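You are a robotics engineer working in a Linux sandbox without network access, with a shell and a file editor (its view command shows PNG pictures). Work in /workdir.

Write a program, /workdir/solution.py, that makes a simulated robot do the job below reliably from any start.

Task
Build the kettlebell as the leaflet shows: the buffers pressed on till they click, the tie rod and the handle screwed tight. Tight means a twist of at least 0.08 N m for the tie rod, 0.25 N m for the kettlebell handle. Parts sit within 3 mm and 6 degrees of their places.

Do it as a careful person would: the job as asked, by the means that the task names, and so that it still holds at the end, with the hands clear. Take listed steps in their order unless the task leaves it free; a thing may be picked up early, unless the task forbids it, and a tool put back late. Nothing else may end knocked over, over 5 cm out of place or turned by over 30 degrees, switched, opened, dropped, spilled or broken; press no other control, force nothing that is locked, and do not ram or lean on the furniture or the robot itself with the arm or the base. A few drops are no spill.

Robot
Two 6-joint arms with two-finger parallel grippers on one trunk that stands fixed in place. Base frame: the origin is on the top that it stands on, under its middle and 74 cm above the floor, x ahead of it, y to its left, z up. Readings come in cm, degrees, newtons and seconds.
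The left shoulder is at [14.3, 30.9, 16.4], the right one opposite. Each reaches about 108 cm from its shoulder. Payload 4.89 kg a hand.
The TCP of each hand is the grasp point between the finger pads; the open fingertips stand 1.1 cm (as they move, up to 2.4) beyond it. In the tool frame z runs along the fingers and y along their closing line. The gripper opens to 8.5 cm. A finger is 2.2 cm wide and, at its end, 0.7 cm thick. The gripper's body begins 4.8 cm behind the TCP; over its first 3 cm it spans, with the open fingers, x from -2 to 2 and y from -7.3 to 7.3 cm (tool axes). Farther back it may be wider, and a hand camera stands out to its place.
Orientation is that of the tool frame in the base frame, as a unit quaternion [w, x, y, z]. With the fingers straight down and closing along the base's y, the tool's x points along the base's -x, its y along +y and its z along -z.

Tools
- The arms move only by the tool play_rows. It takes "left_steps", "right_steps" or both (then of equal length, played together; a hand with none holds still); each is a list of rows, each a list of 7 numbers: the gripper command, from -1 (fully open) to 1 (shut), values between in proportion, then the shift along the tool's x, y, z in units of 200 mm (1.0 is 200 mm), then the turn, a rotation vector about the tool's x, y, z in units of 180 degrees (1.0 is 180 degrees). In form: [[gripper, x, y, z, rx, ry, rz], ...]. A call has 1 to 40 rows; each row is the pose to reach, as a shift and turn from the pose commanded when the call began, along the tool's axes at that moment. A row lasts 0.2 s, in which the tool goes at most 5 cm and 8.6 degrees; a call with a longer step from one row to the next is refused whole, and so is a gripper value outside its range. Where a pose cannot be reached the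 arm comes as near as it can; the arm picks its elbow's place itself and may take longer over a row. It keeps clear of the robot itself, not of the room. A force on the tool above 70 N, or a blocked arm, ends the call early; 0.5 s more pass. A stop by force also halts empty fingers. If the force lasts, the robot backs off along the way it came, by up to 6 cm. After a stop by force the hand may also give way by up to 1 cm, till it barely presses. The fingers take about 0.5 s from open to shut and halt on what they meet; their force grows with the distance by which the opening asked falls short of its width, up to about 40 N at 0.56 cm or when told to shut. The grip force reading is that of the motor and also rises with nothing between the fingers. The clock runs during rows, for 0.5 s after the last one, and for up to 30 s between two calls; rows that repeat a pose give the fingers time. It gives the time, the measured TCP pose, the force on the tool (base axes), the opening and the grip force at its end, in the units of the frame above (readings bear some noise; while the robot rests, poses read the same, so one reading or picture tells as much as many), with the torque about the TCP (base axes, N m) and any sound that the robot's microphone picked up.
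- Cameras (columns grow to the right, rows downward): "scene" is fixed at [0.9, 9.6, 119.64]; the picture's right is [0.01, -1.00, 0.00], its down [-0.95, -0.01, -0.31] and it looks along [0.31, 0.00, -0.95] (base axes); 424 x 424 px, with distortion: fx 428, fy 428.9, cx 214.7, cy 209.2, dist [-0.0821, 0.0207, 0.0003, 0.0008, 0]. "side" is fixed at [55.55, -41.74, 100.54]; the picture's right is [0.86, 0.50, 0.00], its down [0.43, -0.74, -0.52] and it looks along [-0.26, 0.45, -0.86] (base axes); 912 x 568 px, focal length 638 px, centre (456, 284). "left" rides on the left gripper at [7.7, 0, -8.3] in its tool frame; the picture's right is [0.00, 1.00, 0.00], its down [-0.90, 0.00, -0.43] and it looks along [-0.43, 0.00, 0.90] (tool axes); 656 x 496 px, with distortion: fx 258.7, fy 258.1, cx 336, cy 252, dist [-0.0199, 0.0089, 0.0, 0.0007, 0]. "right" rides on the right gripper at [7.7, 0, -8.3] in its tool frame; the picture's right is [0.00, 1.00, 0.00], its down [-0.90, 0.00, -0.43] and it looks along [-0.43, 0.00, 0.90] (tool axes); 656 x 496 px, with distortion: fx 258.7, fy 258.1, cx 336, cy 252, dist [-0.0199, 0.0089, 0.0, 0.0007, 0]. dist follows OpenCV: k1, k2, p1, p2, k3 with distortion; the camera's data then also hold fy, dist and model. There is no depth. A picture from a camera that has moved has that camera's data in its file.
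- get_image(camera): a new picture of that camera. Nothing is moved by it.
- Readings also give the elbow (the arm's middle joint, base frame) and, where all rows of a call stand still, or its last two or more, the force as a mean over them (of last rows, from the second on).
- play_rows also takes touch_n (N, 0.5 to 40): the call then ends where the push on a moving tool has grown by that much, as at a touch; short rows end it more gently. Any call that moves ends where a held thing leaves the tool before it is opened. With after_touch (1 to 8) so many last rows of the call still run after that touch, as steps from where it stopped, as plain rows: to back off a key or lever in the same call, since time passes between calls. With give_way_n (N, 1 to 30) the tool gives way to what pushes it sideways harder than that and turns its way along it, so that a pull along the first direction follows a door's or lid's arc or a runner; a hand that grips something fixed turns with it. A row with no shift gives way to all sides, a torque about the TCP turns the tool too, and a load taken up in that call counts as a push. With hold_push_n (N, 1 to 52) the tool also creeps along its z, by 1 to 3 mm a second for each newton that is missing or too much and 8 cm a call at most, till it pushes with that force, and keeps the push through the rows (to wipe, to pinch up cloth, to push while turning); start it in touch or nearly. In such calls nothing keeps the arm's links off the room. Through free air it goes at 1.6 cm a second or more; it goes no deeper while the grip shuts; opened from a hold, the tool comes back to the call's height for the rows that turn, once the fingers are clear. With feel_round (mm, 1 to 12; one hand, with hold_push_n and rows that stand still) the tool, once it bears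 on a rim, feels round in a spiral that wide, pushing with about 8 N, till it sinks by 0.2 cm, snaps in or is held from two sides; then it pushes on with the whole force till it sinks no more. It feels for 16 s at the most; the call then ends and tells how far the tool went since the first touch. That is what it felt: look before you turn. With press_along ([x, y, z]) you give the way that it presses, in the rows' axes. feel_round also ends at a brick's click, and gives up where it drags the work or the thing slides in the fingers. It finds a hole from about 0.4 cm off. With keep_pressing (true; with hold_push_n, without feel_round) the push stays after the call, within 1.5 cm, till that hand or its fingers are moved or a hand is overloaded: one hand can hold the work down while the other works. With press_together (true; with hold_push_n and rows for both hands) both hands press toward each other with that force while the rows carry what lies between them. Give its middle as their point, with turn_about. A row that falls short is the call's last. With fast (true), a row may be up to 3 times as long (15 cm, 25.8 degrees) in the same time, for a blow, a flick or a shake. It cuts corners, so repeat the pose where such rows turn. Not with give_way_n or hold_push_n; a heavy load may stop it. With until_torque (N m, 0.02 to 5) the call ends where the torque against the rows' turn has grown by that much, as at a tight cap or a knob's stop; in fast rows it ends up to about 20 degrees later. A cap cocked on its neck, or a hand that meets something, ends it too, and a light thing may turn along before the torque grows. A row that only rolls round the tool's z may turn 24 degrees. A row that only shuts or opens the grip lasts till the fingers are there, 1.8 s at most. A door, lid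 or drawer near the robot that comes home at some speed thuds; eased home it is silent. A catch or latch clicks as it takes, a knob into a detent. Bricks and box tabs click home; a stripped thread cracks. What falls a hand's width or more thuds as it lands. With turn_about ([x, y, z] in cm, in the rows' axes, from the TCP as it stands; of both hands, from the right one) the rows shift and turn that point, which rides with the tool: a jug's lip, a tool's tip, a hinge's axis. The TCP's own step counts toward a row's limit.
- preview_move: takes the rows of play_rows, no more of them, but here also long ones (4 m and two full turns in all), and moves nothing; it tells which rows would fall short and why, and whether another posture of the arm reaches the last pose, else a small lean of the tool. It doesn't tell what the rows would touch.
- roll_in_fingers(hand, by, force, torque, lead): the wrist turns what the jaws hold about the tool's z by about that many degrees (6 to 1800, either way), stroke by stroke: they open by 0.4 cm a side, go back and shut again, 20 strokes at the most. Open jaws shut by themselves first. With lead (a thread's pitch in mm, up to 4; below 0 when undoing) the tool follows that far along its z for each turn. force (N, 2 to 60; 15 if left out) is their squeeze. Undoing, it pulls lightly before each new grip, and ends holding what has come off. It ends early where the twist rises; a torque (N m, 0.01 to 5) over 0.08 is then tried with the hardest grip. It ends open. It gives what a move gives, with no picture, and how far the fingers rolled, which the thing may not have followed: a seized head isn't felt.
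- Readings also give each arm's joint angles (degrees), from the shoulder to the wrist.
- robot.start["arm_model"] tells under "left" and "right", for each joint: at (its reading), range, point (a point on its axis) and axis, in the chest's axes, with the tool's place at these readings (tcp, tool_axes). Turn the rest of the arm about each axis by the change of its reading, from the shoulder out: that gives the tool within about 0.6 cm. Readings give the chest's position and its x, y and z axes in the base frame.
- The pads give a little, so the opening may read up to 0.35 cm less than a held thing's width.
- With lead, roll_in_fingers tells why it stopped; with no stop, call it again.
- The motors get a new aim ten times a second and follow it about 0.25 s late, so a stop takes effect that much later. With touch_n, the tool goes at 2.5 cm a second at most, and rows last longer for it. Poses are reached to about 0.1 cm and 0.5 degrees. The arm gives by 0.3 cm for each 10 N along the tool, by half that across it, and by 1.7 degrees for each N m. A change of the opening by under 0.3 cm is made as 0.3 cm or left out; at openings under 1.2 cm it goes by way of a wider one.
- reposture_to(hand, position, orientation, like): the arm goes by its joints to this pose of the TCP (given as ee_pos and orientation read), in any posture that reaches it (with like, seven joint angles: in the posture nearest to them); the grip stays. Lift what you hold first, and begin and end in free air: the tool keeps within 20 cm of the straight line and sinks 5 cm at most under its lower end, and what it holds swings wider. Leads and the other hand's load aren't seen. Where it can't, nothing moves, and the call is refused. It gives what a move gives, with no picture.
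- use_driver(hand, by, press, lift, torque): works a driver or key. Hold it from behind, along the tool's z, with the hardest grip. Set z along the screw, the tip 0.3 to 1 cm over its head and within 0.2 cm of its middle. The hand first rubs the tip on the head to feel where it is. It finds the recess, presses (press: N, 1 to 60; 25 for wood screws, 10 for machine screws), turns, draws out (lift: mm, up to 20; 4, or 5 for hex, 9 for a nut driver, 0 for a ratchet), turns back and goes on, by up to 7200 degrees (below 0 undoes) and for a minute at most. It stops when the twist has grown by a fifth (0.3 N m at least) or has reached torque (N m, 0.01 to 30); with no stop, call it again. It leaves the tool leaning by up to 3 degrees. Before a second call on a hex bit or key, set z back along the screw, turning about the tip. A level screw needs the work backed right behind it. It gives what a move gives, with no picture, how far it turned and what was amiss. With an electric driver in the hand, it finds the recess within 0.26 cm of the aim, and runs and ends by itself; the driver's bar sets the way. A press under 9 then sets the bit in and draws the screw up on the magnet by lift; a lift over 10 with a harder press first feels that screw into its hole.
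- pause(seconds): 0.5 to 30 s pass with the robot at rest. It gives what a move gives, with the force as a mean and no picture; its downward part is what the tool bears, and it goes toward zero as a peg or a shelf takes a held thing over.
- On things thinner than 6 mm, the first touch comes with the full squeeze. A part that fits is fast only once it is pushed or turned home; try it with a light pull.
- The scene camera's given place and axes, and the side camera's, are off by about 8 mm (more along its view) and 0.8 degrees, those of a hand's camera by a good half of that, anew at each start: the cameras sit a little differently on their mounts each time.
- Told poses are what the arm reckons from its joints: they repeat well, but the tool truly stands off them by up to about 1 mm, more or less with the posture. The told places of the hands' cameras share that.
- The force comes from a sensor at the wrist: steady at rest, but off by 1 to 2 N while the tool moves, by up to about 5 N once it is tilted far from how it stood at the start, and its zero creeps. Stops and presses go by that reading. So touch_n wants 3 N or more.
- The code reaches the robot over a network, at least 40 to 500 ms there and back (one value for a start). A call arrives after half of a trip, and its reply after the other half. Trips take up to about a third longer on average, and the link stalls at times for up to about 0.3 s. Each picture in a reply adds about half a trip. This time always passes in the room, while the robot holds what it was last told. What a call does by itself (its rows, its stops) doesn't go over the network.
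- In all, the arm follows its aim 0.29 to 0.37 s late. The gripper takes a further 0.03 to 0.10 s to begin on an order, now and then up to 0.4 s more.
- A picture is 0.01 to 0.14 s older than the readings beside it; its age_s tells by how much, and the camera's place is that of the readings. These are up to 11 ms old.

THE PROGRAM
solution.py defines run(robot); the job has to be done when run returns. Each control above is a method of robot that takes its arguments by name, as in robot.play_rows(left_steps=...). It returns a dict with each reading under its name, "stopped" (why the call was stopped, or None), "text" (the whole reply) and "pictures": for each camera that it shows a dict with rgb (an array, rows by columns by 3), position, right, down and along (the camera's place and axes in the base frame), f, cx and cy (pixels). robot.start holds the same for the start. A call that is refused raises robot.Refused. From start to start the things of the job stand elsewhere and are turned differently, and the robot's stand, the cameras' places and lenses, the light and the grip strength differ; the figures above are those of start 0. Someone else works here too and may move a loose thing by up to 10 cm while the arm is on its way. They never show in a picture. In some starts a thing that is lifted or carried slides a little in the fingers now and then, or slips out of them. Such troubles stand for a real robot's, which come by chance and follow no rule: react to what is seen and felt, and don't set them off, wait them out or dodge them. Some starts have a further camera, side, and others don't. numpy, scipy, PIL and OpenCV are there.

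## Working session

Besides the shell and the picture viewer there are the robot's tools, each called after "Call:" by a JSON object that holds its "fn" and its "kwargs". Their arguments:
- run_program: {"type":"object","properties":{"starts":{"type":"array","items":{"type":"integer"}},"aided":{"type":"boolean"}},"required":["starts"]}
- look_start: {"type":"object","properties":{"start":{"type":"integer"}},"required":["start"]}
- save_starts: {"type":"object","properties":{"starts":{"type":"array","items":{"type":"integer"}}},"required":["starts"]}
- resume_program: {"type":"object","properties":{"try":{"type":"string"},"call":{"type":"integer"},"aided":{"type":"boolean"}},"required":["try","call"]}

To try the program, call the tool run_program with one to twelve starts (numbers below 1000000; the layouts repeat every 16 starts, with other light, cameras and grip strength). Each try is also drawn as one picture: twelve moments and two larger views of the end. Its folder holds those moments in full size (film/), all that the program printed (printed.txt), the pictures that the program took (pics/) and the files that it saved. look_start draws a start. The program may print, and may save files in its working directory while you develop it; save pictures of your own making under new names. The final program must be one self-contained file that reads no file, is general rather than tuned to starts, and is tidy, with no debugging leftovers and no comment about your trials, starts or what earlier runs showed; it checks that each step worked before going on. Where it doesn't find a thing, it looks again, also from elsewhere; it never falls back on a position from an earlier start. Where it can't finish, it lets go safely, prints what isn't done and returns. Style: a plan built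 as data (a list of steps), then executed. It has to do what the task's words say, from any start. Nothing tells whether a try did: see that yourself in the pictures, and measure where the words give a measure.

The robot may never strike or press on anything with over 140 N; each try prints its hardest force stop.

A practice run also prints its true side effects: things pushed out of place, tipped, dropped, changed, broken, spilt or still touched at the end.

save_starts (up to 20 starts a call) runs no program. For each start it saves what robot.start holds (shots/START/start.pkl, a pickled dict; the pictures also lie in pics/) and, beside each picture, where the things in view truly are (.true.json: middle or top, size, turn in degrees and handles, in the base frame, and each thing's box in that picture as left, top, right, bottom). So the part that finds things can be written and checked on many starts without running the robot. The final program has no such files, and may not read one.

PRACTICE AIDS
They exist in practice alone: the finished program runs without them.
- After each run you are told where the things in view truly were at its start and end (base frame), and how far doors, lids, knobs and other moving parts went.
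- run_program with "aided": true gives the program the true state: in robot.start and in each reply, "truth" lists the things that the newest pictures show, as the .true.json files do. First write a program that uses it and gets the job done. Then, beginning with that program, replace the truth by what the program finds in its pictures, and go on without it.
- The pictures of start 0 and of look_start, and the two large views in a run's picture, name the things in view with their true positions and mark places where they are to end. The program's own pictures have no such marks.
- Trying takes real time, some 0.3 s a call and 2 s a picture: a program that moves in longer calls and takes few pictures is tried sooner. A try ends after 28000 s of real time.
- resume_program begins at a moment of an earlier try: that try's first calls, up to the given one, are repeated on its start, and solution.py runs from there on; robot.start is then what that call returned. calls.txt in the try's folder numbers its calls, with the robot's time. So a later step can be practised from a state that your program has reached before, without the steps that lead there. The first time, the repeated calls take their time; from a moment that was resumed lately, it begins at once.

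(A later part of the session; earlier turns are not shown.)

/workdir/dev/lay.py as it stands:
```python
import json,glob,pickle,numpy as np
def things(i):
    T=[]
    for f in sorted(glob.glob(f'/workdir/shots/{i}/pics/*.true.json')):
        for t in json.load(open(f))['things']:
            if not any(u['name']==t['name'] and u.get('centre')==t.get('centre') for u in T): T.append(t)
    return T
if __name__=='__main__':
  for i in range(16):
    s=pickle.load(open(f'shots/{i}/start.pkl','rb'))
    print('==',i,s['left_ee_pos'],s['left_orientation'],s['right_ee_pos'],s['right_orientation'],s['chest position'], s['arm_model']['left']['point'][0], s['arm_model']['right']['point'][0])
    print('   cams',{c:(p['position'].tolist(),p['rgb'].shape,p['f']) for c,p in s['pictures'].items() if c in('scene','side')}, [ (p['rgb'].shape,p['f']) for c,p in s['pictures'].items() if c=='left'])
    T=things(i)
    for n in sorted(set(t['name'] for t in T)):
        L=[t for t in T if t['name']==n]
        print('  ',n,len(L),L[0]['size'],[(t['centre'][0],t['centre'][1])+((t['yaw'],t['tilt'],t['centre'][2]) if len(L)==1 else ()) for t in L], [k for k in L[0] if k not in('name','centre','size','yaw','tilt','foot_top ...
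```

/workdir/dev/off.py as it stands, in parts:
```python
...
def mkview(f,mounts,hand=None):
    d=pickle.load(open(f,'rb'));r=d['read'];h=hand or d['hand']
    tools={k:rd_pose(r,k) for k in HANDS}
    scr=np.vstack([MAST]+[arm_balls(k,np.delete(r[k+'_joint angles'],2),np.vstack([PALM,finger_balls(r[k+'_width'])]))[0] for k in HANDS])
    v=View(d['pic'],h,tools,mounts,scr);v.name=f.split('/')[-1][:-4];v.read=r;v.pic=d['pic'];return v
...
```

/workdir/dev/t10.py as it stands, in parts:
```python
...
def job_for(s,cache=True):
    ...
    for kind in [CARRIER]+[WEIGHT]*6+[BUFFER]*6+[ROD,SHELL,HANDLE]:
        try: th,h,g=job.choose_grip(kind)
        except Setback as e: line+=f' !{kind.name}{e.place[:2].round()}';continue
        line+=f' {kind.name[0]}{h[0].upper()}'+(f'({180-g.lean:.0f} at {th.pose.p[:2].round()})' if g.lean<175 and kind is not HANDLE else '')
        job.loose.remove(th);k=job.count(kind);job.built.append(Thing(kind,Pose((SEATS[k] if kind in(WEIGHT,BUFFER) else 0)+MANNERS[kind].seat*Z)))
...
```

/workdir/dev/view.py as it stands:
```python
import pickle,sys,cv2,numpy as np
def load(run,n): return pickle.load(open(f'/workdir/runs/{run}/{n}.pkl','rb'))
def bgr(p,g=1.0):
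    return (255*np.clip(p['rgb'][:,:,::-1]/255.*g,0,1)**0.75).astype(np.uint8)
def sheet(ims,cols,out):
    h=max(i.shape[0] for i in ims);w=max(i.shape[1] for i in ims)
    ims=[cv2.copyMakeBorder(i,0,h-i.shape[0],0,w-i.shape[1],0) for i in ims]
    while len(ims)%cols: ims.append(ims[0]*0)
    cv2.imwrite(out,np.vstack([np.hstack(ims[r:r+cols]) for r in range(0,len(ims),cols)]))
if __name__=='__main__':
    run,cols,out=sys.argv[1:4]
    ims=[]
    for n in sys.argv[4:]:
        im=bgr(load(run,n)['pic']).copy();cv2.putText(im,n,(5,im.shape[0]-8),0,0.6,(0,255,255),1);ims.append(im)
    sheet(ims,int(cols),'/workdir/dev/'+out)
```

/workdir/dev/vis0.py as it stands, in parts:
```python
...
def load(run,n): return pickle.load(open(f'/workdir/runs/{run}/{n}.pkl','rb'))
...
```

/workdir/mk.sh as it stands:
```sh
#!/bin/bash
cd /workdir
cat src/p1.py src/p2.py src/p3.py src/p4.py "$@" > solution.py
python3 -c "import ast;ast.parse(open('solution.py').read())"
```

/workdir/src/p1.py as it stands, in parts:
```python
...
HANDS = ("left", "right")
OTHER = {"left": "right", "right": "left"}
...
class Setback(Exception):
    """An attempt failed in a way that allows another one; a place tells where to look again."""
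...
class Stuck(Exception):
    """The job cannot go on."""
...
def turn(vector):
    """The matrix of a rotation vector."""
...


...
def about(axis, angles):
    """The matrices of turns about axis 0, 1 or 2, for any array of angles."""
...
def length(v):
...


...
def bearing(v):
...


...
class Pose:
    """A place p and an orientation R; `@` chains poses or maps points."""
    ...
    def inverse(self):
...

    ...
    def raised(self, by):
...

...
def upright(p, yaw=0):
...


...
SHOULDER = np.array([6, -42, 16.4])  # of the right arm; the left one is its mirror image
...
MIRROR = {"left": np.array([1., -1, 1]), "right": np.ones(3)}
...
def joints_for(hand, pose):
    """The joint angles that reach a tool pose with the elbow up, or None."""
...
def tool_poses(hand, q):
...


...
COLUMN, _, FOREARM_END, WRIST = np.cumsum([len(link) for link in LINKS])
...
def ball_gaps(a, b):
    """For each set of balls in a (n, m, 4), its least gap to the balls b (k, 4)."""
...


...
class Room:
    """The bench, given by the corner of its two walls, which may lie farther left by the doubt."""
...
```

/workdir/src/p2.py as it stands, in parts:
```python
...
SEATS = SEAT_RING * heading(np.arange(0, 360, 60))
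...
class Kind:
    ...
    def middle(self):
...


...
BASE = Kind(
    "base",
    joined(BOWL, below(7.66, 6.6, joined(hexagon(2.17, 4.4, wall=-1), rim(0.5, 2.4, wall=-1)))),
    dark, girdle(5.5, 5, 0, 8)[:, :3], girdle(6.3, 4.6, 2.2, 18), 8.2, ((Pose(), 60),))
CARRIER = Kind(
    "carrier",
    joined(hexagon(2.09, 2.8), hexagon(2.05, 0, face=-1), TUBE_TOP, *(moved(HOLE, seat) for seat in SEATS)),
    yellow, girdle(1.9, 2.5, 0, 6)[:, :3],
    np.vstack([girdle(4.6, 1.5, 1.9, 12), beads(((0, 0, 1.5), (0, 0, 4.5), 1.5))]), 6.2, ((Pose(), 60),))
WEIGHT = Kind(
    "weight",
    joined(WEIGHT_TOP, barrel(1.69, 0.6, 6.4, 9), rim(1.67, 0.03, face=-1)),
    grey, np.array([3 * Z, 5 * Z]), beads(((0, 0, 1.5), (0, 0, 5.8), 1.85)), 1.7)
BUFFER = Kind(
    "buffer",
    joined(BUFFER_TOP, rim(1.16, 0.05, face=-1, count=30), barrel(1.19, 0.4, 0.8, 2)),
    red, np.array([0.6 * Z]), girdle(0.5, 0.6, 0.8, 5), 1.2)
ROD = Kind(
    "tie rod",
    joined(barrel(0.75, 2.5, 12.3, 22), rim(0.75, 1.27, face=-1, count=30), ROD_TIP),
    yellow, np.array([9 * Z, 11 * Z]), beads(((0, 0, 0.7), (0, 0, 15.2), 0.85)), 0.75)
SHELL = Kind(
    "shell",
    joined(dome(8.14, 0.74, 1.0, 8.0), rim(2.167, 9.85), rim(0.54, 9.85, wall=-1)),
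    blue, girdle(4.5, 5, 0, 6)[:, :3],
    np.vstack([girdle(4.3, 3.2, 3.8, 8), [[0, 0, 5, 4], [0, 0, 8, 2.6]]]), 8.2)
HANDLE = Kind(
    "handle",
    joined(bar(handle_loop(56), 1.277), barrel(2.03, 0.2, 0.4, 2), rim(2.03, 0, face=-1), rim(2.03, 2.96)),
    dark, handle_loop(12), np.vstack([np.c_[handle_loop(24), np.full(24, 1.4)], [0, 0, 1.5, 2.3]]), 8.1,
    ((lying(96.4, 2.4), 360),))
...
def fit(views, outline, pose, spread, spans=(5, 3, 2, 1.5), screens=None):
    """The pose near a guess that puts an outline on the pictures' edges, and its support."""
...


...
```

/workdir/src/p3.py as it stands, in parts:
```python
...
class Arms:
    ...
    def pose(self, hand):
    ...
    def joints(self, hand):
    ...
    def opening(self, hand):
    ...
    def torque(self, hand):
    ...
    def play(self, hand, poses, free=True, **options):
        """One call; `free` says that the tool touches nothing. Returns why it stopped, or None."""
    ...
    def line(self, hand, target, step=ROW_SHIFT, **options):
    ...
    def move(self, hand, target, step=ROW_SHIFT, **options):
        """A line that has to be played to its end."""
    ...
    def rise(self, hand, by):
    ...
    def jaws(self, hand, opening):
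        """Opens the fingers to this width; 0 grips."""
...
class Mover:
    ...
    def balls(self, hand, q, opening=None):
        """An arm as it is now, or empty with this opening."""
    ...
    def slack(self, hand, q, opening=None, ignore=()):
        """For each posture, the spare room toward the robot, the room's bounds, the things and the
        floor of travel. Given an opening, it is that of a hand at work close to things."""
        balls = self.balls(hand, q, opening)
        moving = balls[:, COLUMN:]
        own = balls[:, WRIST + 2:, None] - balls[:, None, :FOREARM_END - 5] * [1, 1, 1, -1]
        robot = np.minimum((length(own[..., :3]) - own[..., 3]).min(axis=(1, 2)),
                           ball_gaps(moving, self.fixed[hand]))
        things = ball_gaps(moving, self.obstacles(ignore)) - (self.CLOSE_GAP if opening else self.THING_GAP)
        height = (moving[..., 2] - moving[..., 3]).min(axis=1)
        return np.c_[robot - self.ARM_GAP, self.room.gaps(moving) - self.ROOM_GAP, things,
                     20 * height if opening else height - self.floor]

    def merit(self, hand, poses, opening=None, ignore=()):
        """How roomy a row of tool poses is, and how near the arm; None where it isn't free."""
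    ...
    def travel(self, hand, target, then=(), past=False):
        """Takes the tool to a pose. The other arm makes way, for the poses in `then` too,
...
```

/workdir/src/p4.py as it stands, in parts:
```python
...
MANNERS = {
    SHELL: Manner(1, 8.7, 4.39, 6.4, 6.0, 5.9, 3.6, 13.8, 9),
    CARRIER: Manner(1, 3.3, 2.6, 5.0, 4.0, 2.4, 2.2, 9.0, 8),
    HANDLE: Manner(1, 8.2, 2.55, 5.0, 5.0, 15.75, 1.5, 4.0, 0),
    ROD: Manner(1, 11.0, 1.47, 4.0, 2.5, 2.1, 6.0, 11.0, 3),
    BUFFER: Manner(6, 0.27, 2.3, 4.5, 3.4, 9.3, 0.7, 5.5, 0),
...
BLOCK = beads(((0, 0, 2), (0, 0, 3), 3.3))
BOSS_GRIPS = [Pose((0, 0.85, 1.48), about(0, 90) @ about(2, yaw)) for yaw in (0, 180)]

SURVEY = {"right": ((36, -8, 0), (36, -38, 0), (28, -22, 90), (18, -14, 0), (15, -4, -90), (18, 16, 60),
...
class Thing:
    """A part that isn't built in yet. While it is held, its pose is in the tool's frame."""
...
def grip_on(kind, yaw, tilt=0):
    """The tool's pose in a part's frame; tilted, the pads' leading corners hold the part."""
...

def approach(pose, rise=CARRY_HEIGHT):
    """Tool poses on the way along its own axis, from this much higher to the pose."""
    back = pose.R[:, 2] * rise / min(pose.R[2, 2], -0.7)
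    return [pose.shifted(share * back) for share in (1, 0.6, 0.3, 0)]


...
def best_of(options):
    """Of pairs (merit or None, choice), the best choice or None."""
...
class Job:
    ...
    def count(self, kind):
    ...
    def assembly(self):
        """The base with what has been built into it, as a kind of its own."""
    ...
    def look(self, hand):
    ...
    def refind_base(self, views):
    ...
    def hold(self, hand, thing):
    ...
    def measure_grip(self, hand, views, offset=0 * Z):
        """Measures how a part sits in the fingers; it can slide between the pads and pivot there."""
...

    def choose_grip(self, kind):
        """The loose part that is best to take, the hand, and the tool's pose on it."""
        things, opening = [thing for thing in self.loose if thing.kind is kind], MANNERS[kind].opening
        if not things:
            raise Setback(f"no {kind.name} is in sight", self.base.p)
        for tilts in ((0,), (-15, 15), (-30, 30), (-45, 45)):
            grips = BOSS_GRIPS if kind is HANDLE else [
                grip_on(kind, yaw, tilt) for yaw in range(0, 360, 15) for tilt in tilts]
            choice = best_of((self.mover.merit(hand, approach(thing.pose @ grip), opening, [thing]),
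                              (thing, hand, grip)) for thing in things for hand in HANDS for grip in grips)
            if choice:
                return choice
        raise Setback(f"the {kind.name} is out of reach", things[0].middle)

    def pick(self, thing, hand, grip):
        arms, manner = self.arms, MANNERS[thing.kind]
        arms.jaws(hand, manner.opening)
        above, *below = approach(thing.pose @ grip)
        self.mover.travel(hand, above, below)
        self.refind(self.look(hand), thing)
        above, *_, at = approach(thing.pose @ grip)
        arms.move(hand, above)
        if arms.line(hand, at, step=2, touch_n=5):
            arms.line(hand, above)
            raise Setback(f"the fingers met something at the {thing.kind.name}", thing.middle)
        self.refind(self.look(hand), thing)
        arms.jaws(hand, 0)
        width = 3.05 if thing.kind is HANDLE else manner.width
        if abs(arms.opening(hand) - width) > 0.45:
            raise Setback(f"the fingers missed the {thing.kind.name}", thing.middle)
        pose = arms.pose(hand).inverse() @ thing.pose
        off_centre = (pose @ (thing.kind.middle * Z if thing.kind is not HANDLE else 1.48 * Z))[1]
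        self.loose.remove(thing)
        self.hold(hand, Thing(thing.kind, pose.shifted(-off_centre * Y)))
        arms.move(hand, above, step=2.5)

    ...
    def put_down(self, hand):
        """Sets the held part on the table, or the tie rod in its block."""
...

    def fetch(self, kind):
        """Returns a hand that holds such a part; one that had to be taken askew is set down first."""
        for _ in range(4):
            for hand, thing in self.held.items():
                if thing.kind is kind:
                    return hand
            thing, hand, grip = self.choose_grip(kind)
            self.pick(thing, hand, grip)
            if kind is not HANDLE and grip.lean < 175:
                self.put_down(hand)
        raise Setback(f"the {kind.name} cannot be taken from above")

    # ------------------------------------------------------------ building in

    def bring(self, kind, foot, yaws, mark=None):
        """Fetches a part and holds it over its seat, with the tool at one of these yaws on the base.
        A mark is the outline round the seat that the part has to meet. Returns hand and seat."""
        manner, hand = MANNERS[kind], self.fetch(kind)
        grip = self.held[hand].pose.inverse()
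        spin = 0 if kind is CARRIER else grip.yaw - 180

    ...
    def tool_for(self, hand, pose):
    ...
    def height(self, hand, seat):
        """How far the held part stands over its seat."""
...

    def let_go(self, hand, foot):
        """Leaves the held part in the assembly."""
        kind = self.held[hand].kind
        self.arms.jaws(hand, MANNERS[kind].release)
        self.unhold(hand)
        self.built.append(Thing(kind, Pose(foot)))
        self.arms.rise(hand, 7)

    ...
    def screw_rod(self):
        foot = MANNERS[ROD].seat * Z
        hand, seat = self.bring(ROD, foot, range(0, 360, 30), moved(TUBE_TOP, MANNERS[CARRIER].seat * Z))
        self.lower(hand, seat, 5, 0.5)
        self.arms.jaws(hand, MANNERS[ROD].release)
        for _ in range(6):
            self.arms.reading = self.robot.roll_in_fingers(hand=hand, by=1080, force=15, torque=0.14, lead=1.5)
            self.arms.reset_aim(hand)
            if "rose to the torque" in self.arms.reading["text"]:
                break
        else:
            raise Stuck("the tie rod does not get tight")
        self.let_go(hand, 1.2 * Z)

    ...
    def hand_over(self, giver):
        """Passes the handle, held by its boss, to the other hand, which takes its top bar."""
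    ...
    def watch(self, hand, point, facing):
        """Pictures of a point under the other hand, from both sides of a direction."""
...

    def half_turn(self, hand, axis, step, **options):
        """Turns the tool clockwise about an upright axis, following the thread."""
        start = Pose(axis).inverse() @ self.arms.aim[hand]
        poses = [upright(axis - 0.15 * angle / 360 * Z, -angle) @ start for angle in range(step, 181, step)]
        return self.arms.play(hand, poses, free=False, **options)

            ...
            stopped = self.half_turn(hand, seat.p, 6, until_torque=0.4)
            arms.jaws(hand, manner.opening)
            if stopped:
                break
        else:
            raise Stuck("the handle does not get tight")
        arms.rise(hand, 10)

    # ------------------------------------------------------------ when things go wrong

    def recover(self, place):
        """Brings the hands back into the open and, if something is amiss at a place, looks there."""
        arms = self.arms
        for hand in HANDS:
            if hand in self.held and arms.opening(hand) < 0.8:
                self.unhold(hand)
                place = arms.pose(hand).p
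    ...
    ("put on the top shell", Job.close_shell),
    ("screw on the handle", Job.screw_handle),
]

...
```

```bash
cd /workdir && head -120 runs/017_start9/log.txt | cut -c1-200
```

```text
===== survey () call 0
#1 t1 R 2r  [47.4   1.88 31.98] y0.0 l0.1 w8.51 F[-0.3 -0.1 -0.1] T[ 0.02 -0.04  0.01]  
> travel right <[36. -8. 36.] yaw 180.0 lean 180.0>
  #2 t3 R 5r  [35.99 -7.97 35.97] y0.0 l0.2 w8.51 F[ 0.7  0.2 -0.1] T[-0.02  0.11  0.  ]  
#3 LOOK v1 right
> travel right <[ 36. -38.  36.] yaw 180.0 lean 180.0>
  #4 t6 R 9r  [ 36.02 -37.99  36.03] y0.0 l0.1 w8.51 F[ 0.4  0.1 -0.3] T[0.   0.06 0.01]  
#5 LOOK v2 right
> travel right <[ 28. -22.  36.] yaw -90.0 lean 180.0>
  #6 t9 R 13r  [ 28.01 -21.97  35.99] y90.1 l0.3 w8.51 F[ 0.4 -0.7 -0.3] T[0.11 0.06 0.  ]  
#7 LOOK v3 right
> travel right <[ 18. -14.  36.] yaw 180.0 lean 180.0>
  #8 t13 R 13r  [ 17.98 -13.94  36.03] y0.0 l0.3 w8.51 F[ 0.5 -0.6  0. ] T[0.1  0.06 0.01]  
#9 LOOK v4 right
> travel right <[15. -4. 36.] yaw 90.0 lean 180.0>
  #10 t17 R 13r  [15.   -3.96 36.05] y-90.1 l0.3 w8.51 F[ 0.4 -0.7  0.1] T[0.1  0.04 0.  ]  
#11 LOOK v5 right
> travel right <[18. 16. 36.] yaw -120.0 lean 180.0>
  #12 t22 R 20r  [18.02 16.   35.99] y59.9 l0.2 w8.51 F[ 0.3 -0.7 -0.3] T[0.1  0.03 0.  ]  
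#13 LOOK v6 right
> travel right <[28. 22. 36.] yaw -60.0 lean 180.0>
  #14 t25 R 9r  [28.02 21.95 36.05] y120.3 l0.0 w8.51 F[-0.2 -0.4  0. ] T[ 0.06 -0.03 -0.01]  
#15 LOOK v7 right
search base [34.5 -0.6]0.47 [ 43.1 -39.5]0.27 [ 16.5 -59.6]0.36
> gauge right
  > travel right <[32.49  2.84 21.  ] yaw -60.0 lean 180.0>
    #16 t28 R 7r  [32.47  2.81 21.  ] y120.2 l0.1 w8.51 F[ 0.3 -0.4  0.2] T[0.06 0.05 0.01]  
  #17 LOOK v8 right
  > travel right <[37.49  4.57 30.  ] yaw -120.0 lean 180.0>
    #18 t31 R 9r  [37.5   4.56 30.  ] y59.9 l0.4 w8.51 F[-0.4 -0.3 -0.3] T[ 0.05 -0.06 -0.01]  
  #19 LOOK v9 right
  > travel right <[37.49 -0.62 21.  ] yaw 180.0 lean 180.0>
    #20 t34 R 9r  [37.52 -0.65 21.  ] y0.1 l0.4 w8.51 F[ 0.2 -0.1  0.2] T[0.02 0.02 0.01]  
  #21 LOOK v10 right
  > travel right <[38.99 -8.42 24.  ] yaw 120.0 lean 180.0>
    #22 t37 R 9r  [39.01 -8.43 24.02] y-59.7 l0.3 w8.51 F[0.2 0.  0.2] T[0.   0.04 0.01]  
  #23 LOOK v11 right
  > travel right <[33.79 -4.56 21.  ] yaw 80.0 lean 180.0>
    #24 t39 R 7r  [33.82 -4.58 20.99] y-100.0 l0.1 w8.51 F[ 0.4 -0.7 -0.3] T[0.1  0.05 0.  ]  
  #25 LOOK v12 right
  > travel right <[31.03  1.38 28.  ] yaw 150.0 lean 180.0>
    #26 t42 R 10r  [30.98  1.4  28.02] y-29.9 l0.0 w8.51 F[ 0.3 -0.1 -0.4] T[ 0.02  0.04 -0.01]  
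  #27 LOOK v13 right
  adjust x[-0.4   0.03  0.    0.    0.    0.37  0.55  0.03 -0.27  0.11 -0.02 -0.03] sup 0.97 n[1251 1222]
  =  <[34.09 -0.59  0.  ] yaw 12.8 lean 0.0> (0.5s)
#28 t45 L 2r  [39.02 40.3  35.26] y0.0 l0.2 w8.51 F[0.3 0.  0.4] T[ 0.    0.05 -0.01]  
> travel left <[36. 40. 36.] yaw 180.0 lean 180.0>
  #29 t46 L 2r  [36.05 40.   35.98] y0.0 l0.2 w8.51 F[ 1.1  0.6 -1. ] T[-0.06  0.15  0.01]  
#30 LOOK v14 left
> travel left <[34. 38. 36.] yaw -110.0 lean 180.0>
  #31 t49 L 11r  [33.99 38.01 36.05] y69.9 l0.1 w8.51 F[-0.7  0.8 -0.9] T[-0.13 -0.1   0.  ]  
#32 LOOK v15 left
> travel left <[32. 24. 36.] yaw 90.0 lean 180.0>
  #33 t52 L 11r  [33.78 30.6  36.04] y-15.5 l0.4 w8.51 F[-0.2  1.  -0.8] T[-0.13 -0.04  0.01]  
  #34 t56 L 11r  [31.98 23.97 36.02] y-90.0 l0.2 w8.51 F[ 0.1  0.4 -0.6] T[-0.06  0.02 -0.01]  
#35 LOOK v16 left
> travel left <[22. -4. 36.] yaw -160.0 lean 180.0>
  ! NoWay the other arm cannot make way
> travel left <[32. 32. 36.] yaw -40.0 lean 180.0>
  #36 t60 L 15r  [32.27 28.21 36.11] y25.4 l0.3 w8.51 F[0.3 0.2 0. ] T[-0.06  0.04 -0.01]  
  #37 t64 L 16r  [31.99 32.   36.  ] y140.2 l0.3 w8.51 F[ 0.1 -0.1 -0.5] T[ 0.03  0.   -0.02]  
#38 LOOK v17 left
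> gauge left
  > travel left <[32.09 -4.05 21.  ] yaw 60.0 lean 180.0>
    ! NoWay the other arm cannot make way
  > travel left <[37.09 -5.78 30.  ] yaw 120.0 lean 180.0>
    ! NoWay the other arm cannot make way
  > travel left <[37.09 -0.59 21.  ] yaw 180.0 lean 180.0>
    ! NoWay the other arm cannot make way
  > travel left <[38.59  7.21 24.  ] yaw -120.0 lean 180.0>
    ! NoWay the other arm cannot make way
  > travel left <[33.4   3.35 21.  ] yaw -80.0 lean 180.0>
    ! NoWay the other arm cannot make way
  > travel left <[30.63 -2.59 28.  ] yaw -150.0 lean 180.0>
    ! NoWay the other arm cannot make way
  > looks_at [34.09 -0.59  0.  ] 36
    = []  (0.0s)
  search base 
  > travel left <[32.09 -4.05 21.  ] yaw 60.0 lean 180.0>
    ! NoWay the other arm cannot make way
  > travel left <[37.09 -5.78 30.  ] yaw 120.0 lean 180.0>
    ! NoWay the other arm cannot make way
  > travel left <[37.09 -0.59 21.  ] yaw 180.0 lean 180.0>
    ! NoWay the other arm cannot make way
  > travel left <[38.59  7.21 24.  ] yaw -120.0 lean 180.0>
    ! NoWay the other arm cannot make way
  > travel left <[33.4   3.35 21.  ] yaw -80.0 lean 180.0>
    ! NoWay the other arm cannot make way
  > travel left <[30.63 -2.59 28.  ] yaw -150.0 lean 180.0>
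    ! NoWay the other arm cannot make way
  > looks_at [34.09 -0.59  0.  ] 36
    = []  (0.0s)
  search base 
  > travel left <[32.09 -4.05 21.  ] yaw 60.0 lean 180.0>
    ! NoWay the other arm cannot make way
  > travel left <[37.09 -5.78 30.  ] yaw 120.0 lean 180.0>
    ! NoWay the other arm cannot make way
  > travel left <[37.09 -0.59 21.  ] yaw 180.0 lean 180.0>
    ! NoWay the other arm cannot make way
  > travel left <[38.59  7.21 24.  ] yaw -120.0 lean 180.0>
    ! NoWay the other arm cannot make way
  > travel left <[33.4   3.35 21.  ] yaw -80.0 lean 180.0>
    ! NoWay the other arm cannot make way
  > travel left <[30.63 -2.59 28.  ] yaw -150.0 lean 180.0>
    ! NoWay the other arm cannot make way
  > looks_at [34.09 -0.59  0.  ] 36
    = []  (0.0s)
  search base 
  ! Setback the left camera could not be gauged
> recover None
  #39 t66 L 2r  [32.   31.99 36.  ] y140.2 l0.3 w8.51 F[ 0.2  0.3 -0.3] T[-0.03  0.02 -0.02]  
  #40 t67 L 5r  [31.99 31.96 44.04] y140.2 l0.1 w8.51 F[-0.2  0.4 -1.8] T[-0.09 -0.01 -0.02]  
  #41 t68 R 2r  [30.99  1.39 28.02] y-30.0 l0.0 w8.51 F[-0.2 -0.2 -0.6] T[ 0.04 -0.03 -0.02]  
  #42 t70 R 5r  [30.96  1.36 35.96] y-30.0 l0.0 w8.51 F[-0.1  0.1 -0.1] T[-0.02 -0.01 -0.02]  
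#43 t71 R 2r  [30.97  1.37 35.95] y-30.0 l0.0 w8.51 F[ 0.  -0.4  0. ] T[ 0.06  0.   -0.02]  
> travel right <[36. -8. 36.] yaw 180.0 lean 180.0>
  #44 t73 R 5r  [36.07 -8.03 35.97] y0.0 l0.1 w8.51 F[0.  0.2 0.5] T[-0.03  0.    0.  ]  
#45 LOOK v18 right
> travel right <[ 36. -38.  36.] yaw 180.0 lean 180.0>
  #46 t76 R 9r  [ 36.   -37.97  35.99] y-0.1 l0.1 w8.51 F[ 0.3  0.4 -0.6] T[-0.05  0.06 -0.01]  
```

```bash
cd /workdir && cat >> dev/off.py <<'EOF'
KINDS={k.name:k for k in MANNERS}
def job_at(run,n):
    """The job as it was when view n was taken, and the view."""
    run=glob.glob(f'/workdir/runs/{run}*')[0];d=pickle.load(open(f'{run}/v{n}.pkl','rb'));s=d['state']
    class R: start=d['read']
    job=Job(R);P=lambda p:p and Pose(*p)
    job.base,job.block=P(s['base']),P(s['block']);job.mover.room=Room(*s['room']);job.mover.floor=s['floor']
    job.loose=[Thing(KINDS[k],P(p)) for k,p in s['loose']];job.built=[Thing(KINDS[k],P(p)) for k,p in s['built']]
    for h,(k,p) in s['held'].items(): job.hold(h,Thing(KINDS[k],P(p)))
    job.mounts.update({h:P(m) for h,m in s['mounts'].items()})
    return job,mkview(f'{run}/v{n}.pkl',job.mounts)
EOF
cd dev && cat > t11.py <<'EOF'
from off import *
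job,v=job_at('017',17);m=job.mover
print(job.arms.joints('left'),job.arms.joints('right'),m.room)
S=m.slack('right',m.refuges);P=tool_poses('right',m.refuges)
for q,s,p in zip(m.refuges,S,P):
    if s.min()>-3: print(q,s.round(1),p.p.round(),round(p.lean))
EOF
python3 t11.py
```

```text
[ -7.9 -34.3 111.5  77.3  89.8 132.4] [ 44.5  -0.5 100.3  99.8  90.   74.5] Room(corner=array([71.5, 59. ]), doubt=0)
```

```bash
cd /workdir/dev && sed -i 's/if s.min()>-3: //' t11.py && python3 t11.py | head -50
```

```text
[ -7.9 -34.3 111.5  77.3  89.8 132.4] [ 44.5  -0.5 100.3  99.8  90.   74.5] Room(corner=array([71.5, 59. ]), doubt=0)
[-75. -35. 115.  80.  90.   0.] [ 9.8 26.2 37.7 65.8  2.8 24.4 -8.1] [ 25. -62.  34.] 180
[-75. -15.  95.  80.  90.   0.] [11.9 26.2 34.3 78.7  7.  24.4 -8.1] [ 29. -75.  40.] 180
[-75.   5.  75.  80.  90.   0.] [11.9 26.2 30.5 89.4 10.2 24.4 -8.1] [ 32. -89.  41.] 180
[-75.  25.  55.  80.  90.   0.] [11.9 26.2 26.8 89.4  8.4 24.4 -8.1] [  36. -103.   38.] 180
[-75.   0.  50.  50.  90.   0.] [ 8.7 26.2 33.6 89.4 18.3 24.4 -8.1] [ 29. -77.  60.] 180
[-75.  10.  25. 125.  90.   0.] [13.5 26.2 31.4 89.4 15.2 24.4 -8.1] [ 33. -91. 100.] 90
[-60. -35. 115.  80.  90.   0.] [ 8.8 27.6 33.7 64.4  6.3 21.6 -8.1] [ 30. -56.  34.] 180
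[-60. -15.  95.  80.  90.   0.] [11.9 27.6 27.  76.  12.9 21.6 -8.1] [ 36. -68.  40.] 180
[-60.   5.  75.  80.  90.   0.] [11.9 27.6 19.7 85.5 19.2 21.6 -8.1] [ 44. -81.  41.] 180
[-60.  25.  55.  80.  90.   0.] [11.9 27.6 12.6 85.5 11.7 21.6 -8.1] [ 51. -93.  38.] 180
[-60.   0.  50.  50.  90.   0.] [ 8.7 27.6 25.8 85.5 19.4 21.6 -8.1] [ 38. -70.  60.] 180
[-60.  10.  25. 125.  90.   0.] [13.5 27.6 21.1 85.5 18.8 21.6 -8.1] [ 45. -82. 100.] 90
[-45. -35. 115.  80.  90.   0.] [ 5.6 28.  29.9 64.9 10.1 19.9 -8.1] [ 33. -50.  34.] 180
[-45. -15.  95.  80.  90.   0.] [11.9 29.7 20.5 74.4 16.7 19.9 -8.1] [ 42. -59.  40.] 180
[-45.   5.  75.  80.  90.   0.] [11.9 29.7 10.1 82.2 19.2 19.9 -8.1] [ 52. -70.  41.] 180
[-45.  25.  55.  80.  90.   0.] [11.9 29.7  0.  82.2 15.4 19.9 -8.1] [ 63. -80.  38.] 180
[-45.   0.  50.  50.  90.   0.] [ 8.7 29.7 18.8 82.2 19.4 19.9 -8.1] [ 44. -61.  60.] 180
[-45.  10.  25. 125.  90.   0.] [13.5 29.7 12.7 82.2 18.8 19.9 -8.1] [ 54. -71. 100.] 90
[-30. -35. 115.  80.  90.   0.] [ 5.1 27.8 28.3 67.5 15.5 19.5 -8.1] [ 34. -43.  34.] 180
[-30. -15.  95.  80.  90.   0.] [11.9 21.7 16.7 74.1 18.8 19.5 -8.1] [ 45. -49.  40.] 180
[-30.   5.  75.  80.  90.   0.] [11.9 26.1  4.  79.6 19.2 19.5 -8.1] [ 58. -57.  41.] 180
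[-30.  25.  55.  80.  90.   0.] [11.9 30.1 -8.4 79.6 15.4 19.5 -8.1] [ 70. -64.  38.] 180
[-30.   0.  50.  50.  90.   0.] [ 8.7 31.3 14.6 79.6 19.4 19.5 -8.1] [ 47. -50.  60.] 180
[-30.  10.  25. 125.  90.   0.] [13.5 32.6  7.7 79.6 18.8 19.5 -8.1] [ 60. -57. 100.] 90
[-15. -35. 115.  80.  90.   0.] [ 9.3 29.  28.9 71.7 18.9 20.7 -8.1] [ 33. -35.  34.] 180
[-15. -15.  95.  80.  90.   0.] [11.9 21.  16.  75.2 20.3 20.7 -8.1] [ 46. -39.  40.] 180
[-15.   5.  75.  80.  90.   0.] [11.9 14.3  1.8 78.  19.2 20.7 -8.1] [ 60. -43.  41.] 180
[-15.  25.  55.  80.  90.   0.] [ 11.9  15.7 -12.   78.   15.4  20.7  -8.1] [ 74. -46.  38.] 180
[-15.   0.  50.  50.  90.   0.] [ 8.7 31.3 13.7 78.  19.4 20.7 -8.1] [ 48. -39.  60.] 180
[-15.  10.  25. 125.  90.   0.] [13.5 35.9  6.6 78.  18.8 20.7 -8.1] [ 62. -43. 100.] 90
[  0. -35. 115.  80.  90.   0.] [11.9 31.4 31.8 77.5 17.5 23.1 -8.1] [ 30. -29.  34.] 180
[  0. -15.  95.  80.  90.   0.] [11.9 23.1 18.4 77.5 18.  23.1 -8.1] [ 44. -29.  40.] 180
[ 0.  5. 75. 80. 90.  0.] [11.9 12.8  3.7 77.5 19.2 23.1 -8.1] [ 58. -29.  41.] 180
[ 0. 25. 55. 80. 90.  0.] [ 11.9   9.  -10.6  77.5  17.5  23.1  -8.1] [ 73. -29.  38.] 180
[ 0.  0. 50. 50. 90.  0.] [ 8.7 32.3 16.  77.5 19.4 23.1 -8.1] [ 46. -29.  60.] 180
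[  0.  10.  25. 125.  90.   0.] [13.5 39.5  9.4 77.5 18.8 23.1 -8.1] [ 60. -29. 100.] 90
[ 15. -35. 115.  80.  90.   0.] [11.9 34.9 35.9 73.2 11.7 26.4 -8.1] [ 26. -23.  34.] 180
[ 15. -15.  95.  80.  90.   0.] [11.9 27.  22.9 69.8 18.  26.4 -8.1] [ 39. -19.  40.] 180
[15.  5. 75. 80. 90.  0.] [11.9 15.8  8.7 66.  19.2 26.4 -8.1] [ 53. -16.  41.] 180
[15. 25. 55. 80. 90.  0.] [11.9  9.  -5.  62.3 22.1 26.4 -8.1] [ 67. -12.  38.] 180
[15.  0. 50. 50. 90.  0.] [ 8.7 35.5 20.6 69.1 19.4 26.4 -8.1] [ 41. -19.  60.] 180
[ 15.  10.  25. 125.  90.   0.] [13.5 41.  13.5 66.9 19.4 26.4 -8.1] [ 55. -15. 100.] 90
[ 30. -35. 115.  80.  90.   0.] [11.9 39.3 41.7 69.2 11.7 27.3 -8.1] [ 20. -18.  34.] 180
[ 30. -15.  95.  80.  90.   0.] [11.9 32.5 30.1 62.5 18.  30.2 -8.1] [ 32. -12.  40.] 180
[30.  5. 75. 80. 90.  0.] [11.9 22.2 17.4 55.2 19.2 30.2 -8.1] [45. -4. 41.] 180
[30. 25. 55. 80. 90.  0.] [11.9  9.6  5.  48.1 22.6 30.2 -8.1] [57.  3. 38.] 180
[30.  0. 50. 50. 90.  0.] [ 8.7 40.8 28.  61.3 19.4 30.2 -8.1] [ 34. -10.  60.] 180
[ 30.  10.  25. 125.  90.   0.] [ 6.9 42.5 21.1 56.6 21.1 30.2 -8.1] [ 46.  -3. 100.] 90
[ 45. -35. 115.  80.  90.   0.] [11.9 43.7 48.8 65.4 11.7 29.1 -8.1] [ 14. -15.  34.] 180
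```

```bash
cd /workdir && python3 - <<'EOF'
s=open('src/p3.py').read()
s=s.replace("height = (moving[..., 2] - moving[..., 3]).min(axis=1)","height = (balls[..., 2] - balls[..., 3])[:, FOREARM_END:].min(axis=1)")
open('src/p3.py','w').write(s)
EOF
cd dev && cat > t12.py <<'EOF'
from t10 import *
for s in range(16):
    job=job_for(s);h=[t for t in job.loose if t.kind is HANDLE][0];job.loose=[h];job.built=[Thing(SHELL,Pose(5.9*Z))]
    print(s,'handle',h.middle.round(1),'boss',h.pose.p.round(1),'dir',round(bearing(h.pose.R[:,2])),'base',job.base.p.round(1)[:2],'corner',job.mover.room.corner)
    for g in BOSS_GRIPS:
        P=approach(h.pose@g);Q=[joints_for('right',p) for p in P]
        if any(q is None for q in Q): print('   no ik',[q is not None for q in Q]);continue
        S=job.mover.slack('right',np.array(Q),5,[h])
        if S.min()<0: print('   ',Q[-1].round(),S.min(0).round(1),S.argmin(0)[0])
EOF
python3 t12.py
```

```text
0 handle [ 13.3 -23.2   1.7] boss [ 16.6 -18.1   2.4] dir -123 base [28.9  9.8] corner [71.  69.5]
   no ik [True, True, True, False]
   no ik [True, True, True, False]
1 handle [ 30.5 -42.4   1.7] boss [ 31.  -36.4   2.4] dir -95 base [38.  4.] corner [72.  65.5]
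2 handle [ 25.7 -51.5   1.7] boss [ 30.  -55.7   2.4] dir 135 base [34.6 -6.9] corner [66.  55.5]
   no ik [True, True, True, False]
   no ik [True, True, True, False]
3 handle [ 33.3 -48.9   1.7] boss [ 35.3 -43.2   2.4] dir -109 base [36.8 -6.7] corner [71.5 55.5]
4 handle [ 35.  -36.2   1.7] boss [ 29.  -36.    2.4] dir -2 base [40.   8.2] corner [71.5 69.5]
5 handle [ 38.2 -44.3   1.7] boss [ 41.4 -39.2   2.4] dir -122 base [34.8 -2.5] corner [72.  60.5]
   no ik [False, False, False, False]
6 handle [ 23.7 -49.    1.7] boss [ 21.2 -43.5   2.4] dir -65 base [29.4 -7.2] corner [66.5 55.5]
   no ik [True, True, True, False]
   no ik [True, True, True, False]
7 handle [ 35.1 -48.    1.7] boss [ 35.9 -54.    2.4] dir 97 base [27.6 -5.6] corner [66.5 55.5]
8 handle [ 38.4 -44.5   1.7] boss [ 33.1 -41.6   2.4] dir -29 base [33.8  0.7] corner [71.5 60.5]
9 handle [ 44.2 -40.8   1.7] boss [ 45.2 -46.8   2.4] dir 100 base [34.1 -0.6] corner [71.5 60.5]
10 handle [ 39.3 -49.6   1.7] boss [ 44.3 -52.9   2.4] dir 146 base [28.6 -3.3] corner [66.5 55.5]
11 handle [ 12.  -20.2   1.7] boss [ 15.4 -25.1   2.4] dir 125 base [34.4 11.2] corner [71.5 70. ]
   no ik [True, True, True, False]
   no ik [False, False, False, False]
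12 handle [ 23.7 -47.6   1.7] boss [ 22.9 -41.7   2.4] dir -83 base [41.  -5.6] corner [71.5 55.5]
   no ik [True, True, True, False]
   no ik [True, True, True, False]
13 handle [ 22.9 -36.4   1.7] boss [ 19.4 -41.3   2.4] dir 55 base [31.1  3.6] corner [71.5 60.5]
   no ik [True, True, True, False]
   no ik [False, False, False, False]
14 handle [ 22.5 -51.5   1.7] boss [ 16.5 -51.2   2.4] dir -2 base [37.3 -3.2] corner [71.5 55. ]
   no ik [True, True, True, False]
   no ik [True, True, True, False]
15 handle [ 20.7 -19.    1.7] boss [ 16.8 -23.5   2.4] dir 49 base [35.4 10.8] corner [71.5 70. ]
```

```bash
cd /workdir/dev && python3 - <<'EOF'
import pickle
s=pickle.load(open('/workdir/shots/0/start.pkl','rb'))
print(s['arm_model']['right']['range'])
EOF
cat > t13.py <<'EOF'
from t10 import *
for s in range(16):
    job=job_for(s)
    for kind in [CARRIER]+[WEIGHT]*6+[BUFFER]*6+[ROD,SHELL]:
        best=None
        for th in [t for t in job.loose if t.kind is kind]:
          for h in HANDS:
            for yaw in range(0,360,15):
                P=approach(th.pose@grip_on(kind,yaw));Q=[joints_for(h,p) for p in P]
                if any(q is None for q in Q): continue
                S=job.mover.slack(h,np.array(Q),MANNERS[kind].opening,[th]);S[:,-1]=9
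                if best is None or S.min()>best[0]: best=(S.min(),th,h,yaw,S)
        if best is None: th=[t for t in job.loose if t.kind is kind][0];print(s,kind.name,th.pose.p.round(1),'no ik')
        else:
            th=best[1]
            if best[0]<0: print(s,kind.name,th.pose.p[:2].round(1),best[2:4],best[4].min(0)[:-1].round(1),best[4].min(1).argmin())
        job.loose.remove(th);k=job.count(kind);job.built.append(Thing(kind,Pose((SEATS[k] if kind in(WEIGHT,BUFFER) else 0)+MANNERS[kind].seat*Z)))
EOF
python3 t13.py
```

```text
[[-170.0, 170.0], [-95.0, 112.0], [0.0, 0.0], [2.0, 164.0], [-66.0, 273.0], [-170.0, 170.0], [-175.0, 175.0]]
0 weight [ 7.2 28.4] ('right', 330) [-0.3 36.9 45.7 32.7  7.5 15.3] 3
0 weight [21.2 46.7] ('left', 0) [-8.4 25.4 40.3 14.3 46.7 12.6] 3
0 buffer [13.7  4.4] ('left', 150) [-0.5 28.  44.3 14.2 51.4  2.4] 3
0 buffer [12.5 -2.8] ('left', 300) [-1.6 29.4 43.8 20.6 43.2  5.8] 3
2 weight [23.1 42.5] ('right', 30) [-0.6 20.  26.8  4.9 22.4 14.4] 3
2 weight [43.9 46.9] ('left', 0) [13.4 21.1 12.6 -5.5 84.9 19. ] 0
2 buffer [ 30.8 -18.6] ('left', 30) [ 9.6  9.9 22.8  9.9 42.4 -1.1] 3
2 buffer [11.5 -2.5] ('left', 300) [-2.  25.9 39.5  6.1 57.5  9.6] 3
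3 weight [25.2 46.7] ('left', 0) [-3.3 24.6 36.8  0.4 66.3 30. ] 0
4 buffer [3.5 7.5] ('left', 120) [-2.5 37.5 51.5  8.8 52.  18.3] 3
5 weight [46.2 49.1] ('left', 0) [13.4 19.1 16.3 -2.3 81.4  8.2] 0
5 buffer [5.4 8.2] ('right', 120) [-2.3 36.4 49.2 42.8 16.8 13.6] 3
6 weight [10.5 29.3] ('right', 345) [-0.4 30.6 38.5 17.9 21.7  6.1] 3
6 weight [18.6 38.9] ('right', 45) [-1.1 22.8 31.3  7.7 22.2 16.2] 3
6 buffer [17.8 -5.4] ('left', 150) [ 1.2 20.7 35.2  9.5 55.6 -0.3] 3
6 buffer [9.1 8.7] ('right', 105) [-0.6 28.4 40.9 37.1 22.3 10. ] 3
6 buffer [  0.2 -19.8] ('left', 0) [-1.  35.8 47.2  6.9 41.4 13.7] 3
7 weight [51.6 21.9] ('left', 75) [13.4 -0.1  6.6  7.3 80.  10.7] 3
8 buffer [ 7.8 -1.9] ('left', 135) [-4.3 34.1 47.5 10.2 52.6 11.6] 3
9 buffer [ 14.1 -30.4] ('left', 0) [-0.  29.4 40.5 13.  25.7  7.2] 1
10 buffer [11.9  6.8] ('right', 90) [-0.4 26.  39.1 39.2 22.7  5.5] 3
10 buffer [ 27.2 -45.    0. ] no ik
11 weight [16. 51.  0.] no ik
11 buffer [37.3 -0.6] ('left', 60) [13.3  8.5 26.2 25.9 43.4 -0.5] 3
12 weight [26.6 44.3] ('left', 0) [-3.8 22.3 35.4  2.7 68.7 22.9] 0
13 weight [52.4 44.6] ('left', 0) [13.4 14.7  9.6 -0.3 83.5 16.1] 0
14 weight [36.6 42.9] ('left', 0) [ 8.4 18.4 25.4 -2.1 81.  17.1] 0
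14 buffer [15.2  2.8] ('left', 60) [-0.  27.4 43.5  1.6 61.8  7.8] 3
15 buffer [21.9 40.1] ('right', 45) [-0.5 22.  33.5 21.   7.9 14.2] 3
15 buffer [25.8 -1.2] ('left', 120) [ 9.7 18.3 35.4 23.  42.9 -0.8] 3
```

```bash
cd /workdir && python3 - <<'EOF'
s=open('src/p4.py').read()
s=s.replace('''BOSS_GRIPS = [Pose((0, 0.85, 1.48), about(0, 90) @ about(2, yaw)) for yaw in (0, 180)]
''','''BOSS, BOSS_WIDTH = 1.48 * Z, 3.05
PITCH = 0.15
''')
s=s.replace('''def approach(pose''','''def grips_on(thing, tilt):
    """The tool's poses on a loose part; the handle lies flat and is taken by its boss."""
    if thing.kind is HANDLE:
        return [upright(BOSS, tilt) @ Pose(0.85 * Y, about(0, 90) @ about(2, yaw)) for yaw in (0, 180)]
    return [grip_on(thing.kind, yaw, tilt) for yaw in range(0, 360, 15)]


def approach(pose''')
a=s.index("    def choose_grip(self");b=s.index("    def pick(self")
s=s[:a]+'''    def choose_grip(self, things, ignore=()):
        """Which of these parts is best to take, the hand, and the tool's pose on it; or None."""
        for tilts in ((0,), (-15, 15), (-30, 30), (-45, 45)):
            choice = best_of(
                (self.mover.merit(hand, approach(thing.pose @ grip), MANNERS[thing.kind].opening,
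                                  [thing, *ignore]), (thing, hand, grip))
                for thing in things for tilt in tilts for grip in grips_on(thing, tilt) for hand in HANDS)
            if choice:
                return choice
        return None

    def choose_neighbour(self, things):
        """The same for a part that is in the way of one of these."""
        for thing in things:
            others = [other for other in self.loose if other is not thing and other.kind is not ROD]
            for other in sorted(others, key=lambda other: ball_gaps(other.balls[None], thing.balls)[0])[:3]:
                if self.choose_grip([thing], [other]) and (choice := self.choose_grip([other])):
                    return choice
        raise Setback(f"the {things[0].kind.name} is out of reach", things[0].middle)

'''+s[b:]
s=s.replace("width = 3.05 if","width = BOSS_WIDTH if")
s=s.replace("(thing.kind.middle * Z if thing.kind is not HANDLE else 1.48 * Z)","(BOSS if thing.kind is HANDLE else thing.kind.middle * Z)")
a=s.index("    def fetch(self");b=s.index("    # ------------------------------------------------------------ building in")
s=s[:a]+'''    def fetch(self, kind):
        """Returns a hand that holds such a part. What has to be taken askew, or is in the way,
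        is first set down at a better place."""
        for _ in range(5):
            for hand, thing in self.held.items():
                if thing.kind is kind:
                    return hand
            things = [thing for thing in self.loose if thing.kind is kind]
            if not things:
                raise Setback(f"no {kind.name} is in sight", self.base.p)
            thing, hand, grip = self.choose_grip(things) or self.choose_neighbour(things)
            self.pick(thing, hand, grip)
            if thing.kind is not kind or (kind is not HANDLE and grip.lean < 175):
                self.put_down(hand)
        raise Setback(f"the {kind.name} cannot be taken from above")

'''+s[b:]
a=s.index("    def half_turn(self");b=s.index("    # ------------------------------------------------------------ when things go wrong")
s=s[:a]+'''    def swing(self, hand, angle, step, **options):
        """Turns the tool about the tie rod, following the thread."""
        start = Pose(self.base.p).inverse() @ self.arms.aim[hand]
        angles = np.linspace(0, angle, math.ceil(abs(angle) / step) + 1)[1:]
        poses = [upright(self.base.p + PITCH * each / 360 * Z, each) @ start for each in angles]
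        return self.arms.play(hand, poses, free=False, **options)

    def choose_stroke(self, hands, grips, yaws):
        """The hand, and the tool's poses from over the handle's seat through half a turn."""
        manner = MANNERS[HANDLE]

        def stroke(seat, grip):
            return [seat.raised(manner.hover) @ grip, *(seat @ upright(0 * Z, -a) @ grip for a in (0, 90, 180))]

        choice = best_of((self.mover.merit(hand, way, manner.opening, [BASE]), (hand, way))
                         for hand in hands for grip in grips for yaw in yaws
                         for way in [stroke(upright(self.base.p + manner.seat * Z, yaw), grip)])
        if choice is None:
            raise Stuck("the seat of the handle is out of reach")
        return choice

    def start_handle(self):
        arms, manner = self.arms, MANNERS[HANDLE]
        hand = self.fetch(HANDLE)
        if self.held[hand].pose.lean < 150:
            hand = self.hand_over(hand)
        facing = bearing(self.base.p - SHOULDER * MIRROR[OTHER[hand]])
        _, (above, *below) = self.choose_stroke([hand], [self.held[hand].pose.inverse()],
                                                facing + np.array([70, 90, 110, 250, 270, 290]))
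        yaw = (above @ self.held[hand].pose).yaw
        self.mover.travel(hand, above, below)
        self.refind_base([self.look(hand)])
        seat = upright(self.base.p + manner.seat * Z, yaw)
        arms.move(hand, self.tool_for(hand, seat.raised(manner.hover)))
        views = self.watch(OTHER[hand], self.base.p + 21 * Z, facing)
        seen, _ = fit(views, self.assembly().outline, self.base, (0.2, 0.2, 0.1, 0, 0, 0))
        self.measure_grip(hand, views, seen.p - self.base.p)
        arms.move(hand, self.tool_for(hand, seat.raised(manner.entry + 0.5)))
        arms.line(hand, self.tool_for(hand, seat), step=0.25, touch_n=5, free=False)
        if self.height(hand, seat) > 0.95:
            arms.play(hand, [arms.aim[hand]] * 2, hold_push_n=8, feel_round=4)
        if self.height(hand, seat) > 0.95:
            arms.rise(hand, 3)
            raise Setback("the handle does not find the thread")
        self.swing(hand, -180, 6, hold_push_n=5)
        self.let_go(hand, manner.seat * Z, arms.pose(hand).yaw - self.base.yaw)

    def twist_handle(self, hand):
        """One stroke from above the handle; returns whether it has come tight."""
        arms, manner, handle = self.arms, MANNERS[HANDLE], self.built[-1]
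        arms.jaws(hand, manner.opening)
        yaw = (self.base @ handle.pose).yaw
        _, (above, at, *rest) = self.choose_stroke(
            [hand], [grip_on(HANDLE, 0).raised(0.3)], (yaw, yaw + 180))
        self.mover.travel(hand, above.raised(3), [at, *rest])
        arms.move(hand, at, step=2, touch_n=8)
        resting = arms.torque(hand)[2]
        arms.jaws(hand, 0)
        if abs(arms.opening(hand) - manner.width) > 0.45:
            raise Setback("the fingers missed the handle's bar")
        if self.swing(hand, -180, 6, until_torque=0.25):
            for _ in range(12):
                if arms.torque(hand)[2] - resting > HANDLE_TWIST:
                    break
                self.swing(hand, -3, 1.5)
        tight = arms.torque(hand)[2] - resting > HANDLE_TWIST
        arms.jaws(hand, manner.opening)
        handle.pose = upright(handle.pose.p, arms.pose(hand).yaw - self.base.yaw)
        arms.rise(hand, 7)
        return tight

    def tighten_handle(self):
        hand = min(HANDS, key=lambda hand: length((self.arms.pose(hand).p - self.base.p)[:2]))
        if not any(self.twist_handle(hand) for _ in range(16)):
            raise Stuck("the handle does not get tight")

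'''+s[b:]
s=s.replace("PITCH = 0.15\n","PITCH, ROD_TWIST, HANDLE_TWIST = 0.15, 0.14, 0.42\n")
s=s.replace("torque=0.14, lead=1.5)","torque=ROD_TWIST, lead=10 * PITCH)")
s=s.replace('''    ("screw on the handle", Job.screw_handle),
''','''    ("start the handle on the thread", Job.start_handle),
    ("screw the handle tight", Job.tighten_handle),
''')
s=s.replace("def let_go(self, hand, foot):","def let_go(self, hand, foot, yaw=0):").replace("self.built.append(Thing(kind, Pose(foot)))","self.built.append(Thing(kind, upright(foot, yaw)))")
open('src/p4.py','w').write(s)
s=open('dev/t10.py').read()
s=s.replace("try: th,h,g=job.choose_grip(kind)","try: L=[t for t in job.loose if t.kind is kind];th,h,g=job.choose_grip(L) or job.choose_neighbour(L)")
s=s.replace("        line+=f' {kind.name[0]}","        if th.kind is not kind: line+=' aside:'+th.kind.name;th=L[0]\n        line+=f' {kind.name[0]}")
s=s.replace("if g.lean<175 and kind is not HANDLE else '')","if g.lean<175 and kind is not HANDLE else '')+(f'{180-(th.pose@g).lean:.0f}' if kind is HANDLE else '')")
open('dev/t10.py','w').write(s)
EOF
cd dev && python3 t10.py | cut -c1-250; cd .. && ./mk.sh dev/hook.py
```

```text
0 miss [] [] cL wL wL wL wL wR(15 at [ 7. 28.]) wR(15 at [21. 47.]) bR bL bR bR bL(15 at [14.  4.]) bL(15 at [12. -3.]) tR sR hL6 3s
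1 miss [] [] cL wL wL wL wL wL wL bL bR bL bR bR bL tR sR hR6 2s
2 miss [] [] cL wR wR wL wR wR(15 at [23. 43.]) wR(15 at [44. 47.]) bL bR bL bR bR(30 at [12. -2.]) !buffer[ 31. -19.] tR sR hR16 5s
3 miss [] [] cL wL wR wL wR wR wL(15 at [25. 47.]) bR bR bL bL bR bR tR sR hR6 3s
4 miss [] [] cR wL wL wL wL wR wR bR bL bR bL bR bR(30 at [4. 7.]) tR sR hR6 3s
5 miss [] [] cL wL wL wL wL wR wL(15 at [46. 49.]) bR bL bR bL bR bR(30 at [5. 8.]) tR sR hR6 2s
6 miss [] [] cL wR wR wL wR wR(15 at [11. 29.]) wR(30 at [19. 39.]) bL bL bL bR(15 at [  0. -20.]) bR(15 at [9. 9.]) bR(15 at [18. -5.]) tR sR hR16 4s
7 miss [] [] cR wL wR wR wR wL wL(15 at [52. 22.]) bR bR bR bR bL bL tR sR hR6 3s
8 miss [] [] cL wL wL wL wL wR wR bL bR bR bR bL bR(45 at [ 8. -2.]) tR sR hR6 3s
9 miss [] [] cL wL wL wL wR wR wR bL bR bR bL bR bL(15 at [ 14. -30.]) tR sR hR6 3s
10 miss [] [] cL wL wL wR wR wR wR bR bL bR bR bR(15 at [ 27. -45.]) bR(15 at [12.  7.]) tR sR hR6 3s
11 miss [] [] cL wL wL wL wL wL wL(30 at [16. 51.]) bL bR bR bR bL bL tR sR hL6 2s
12 miss [] [] cL wR wL wR wR wR wL(15 at [27. 44.]) bR bR bL bL bR bL tR sR hR16 3s
13 miss [] [] cL wL wL wL wR wR wL(15 at [52. 45.]) bL bR bL bR bR bR tR sR hL16 3s
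14 miss [] [] cL wL wL wL wL wR wR(15 at [37. 43.]) bR bR bR bL bR bR(15 at [15.  3.]) tR sR !handle[ 22. -51.] 3s
15 miss [] [] cL wL wL wL wL wL wR bR bL bL bL bR(15 at [22. 40.]) bL(30 at [26. -1.]) tR sR hR6 3s
```

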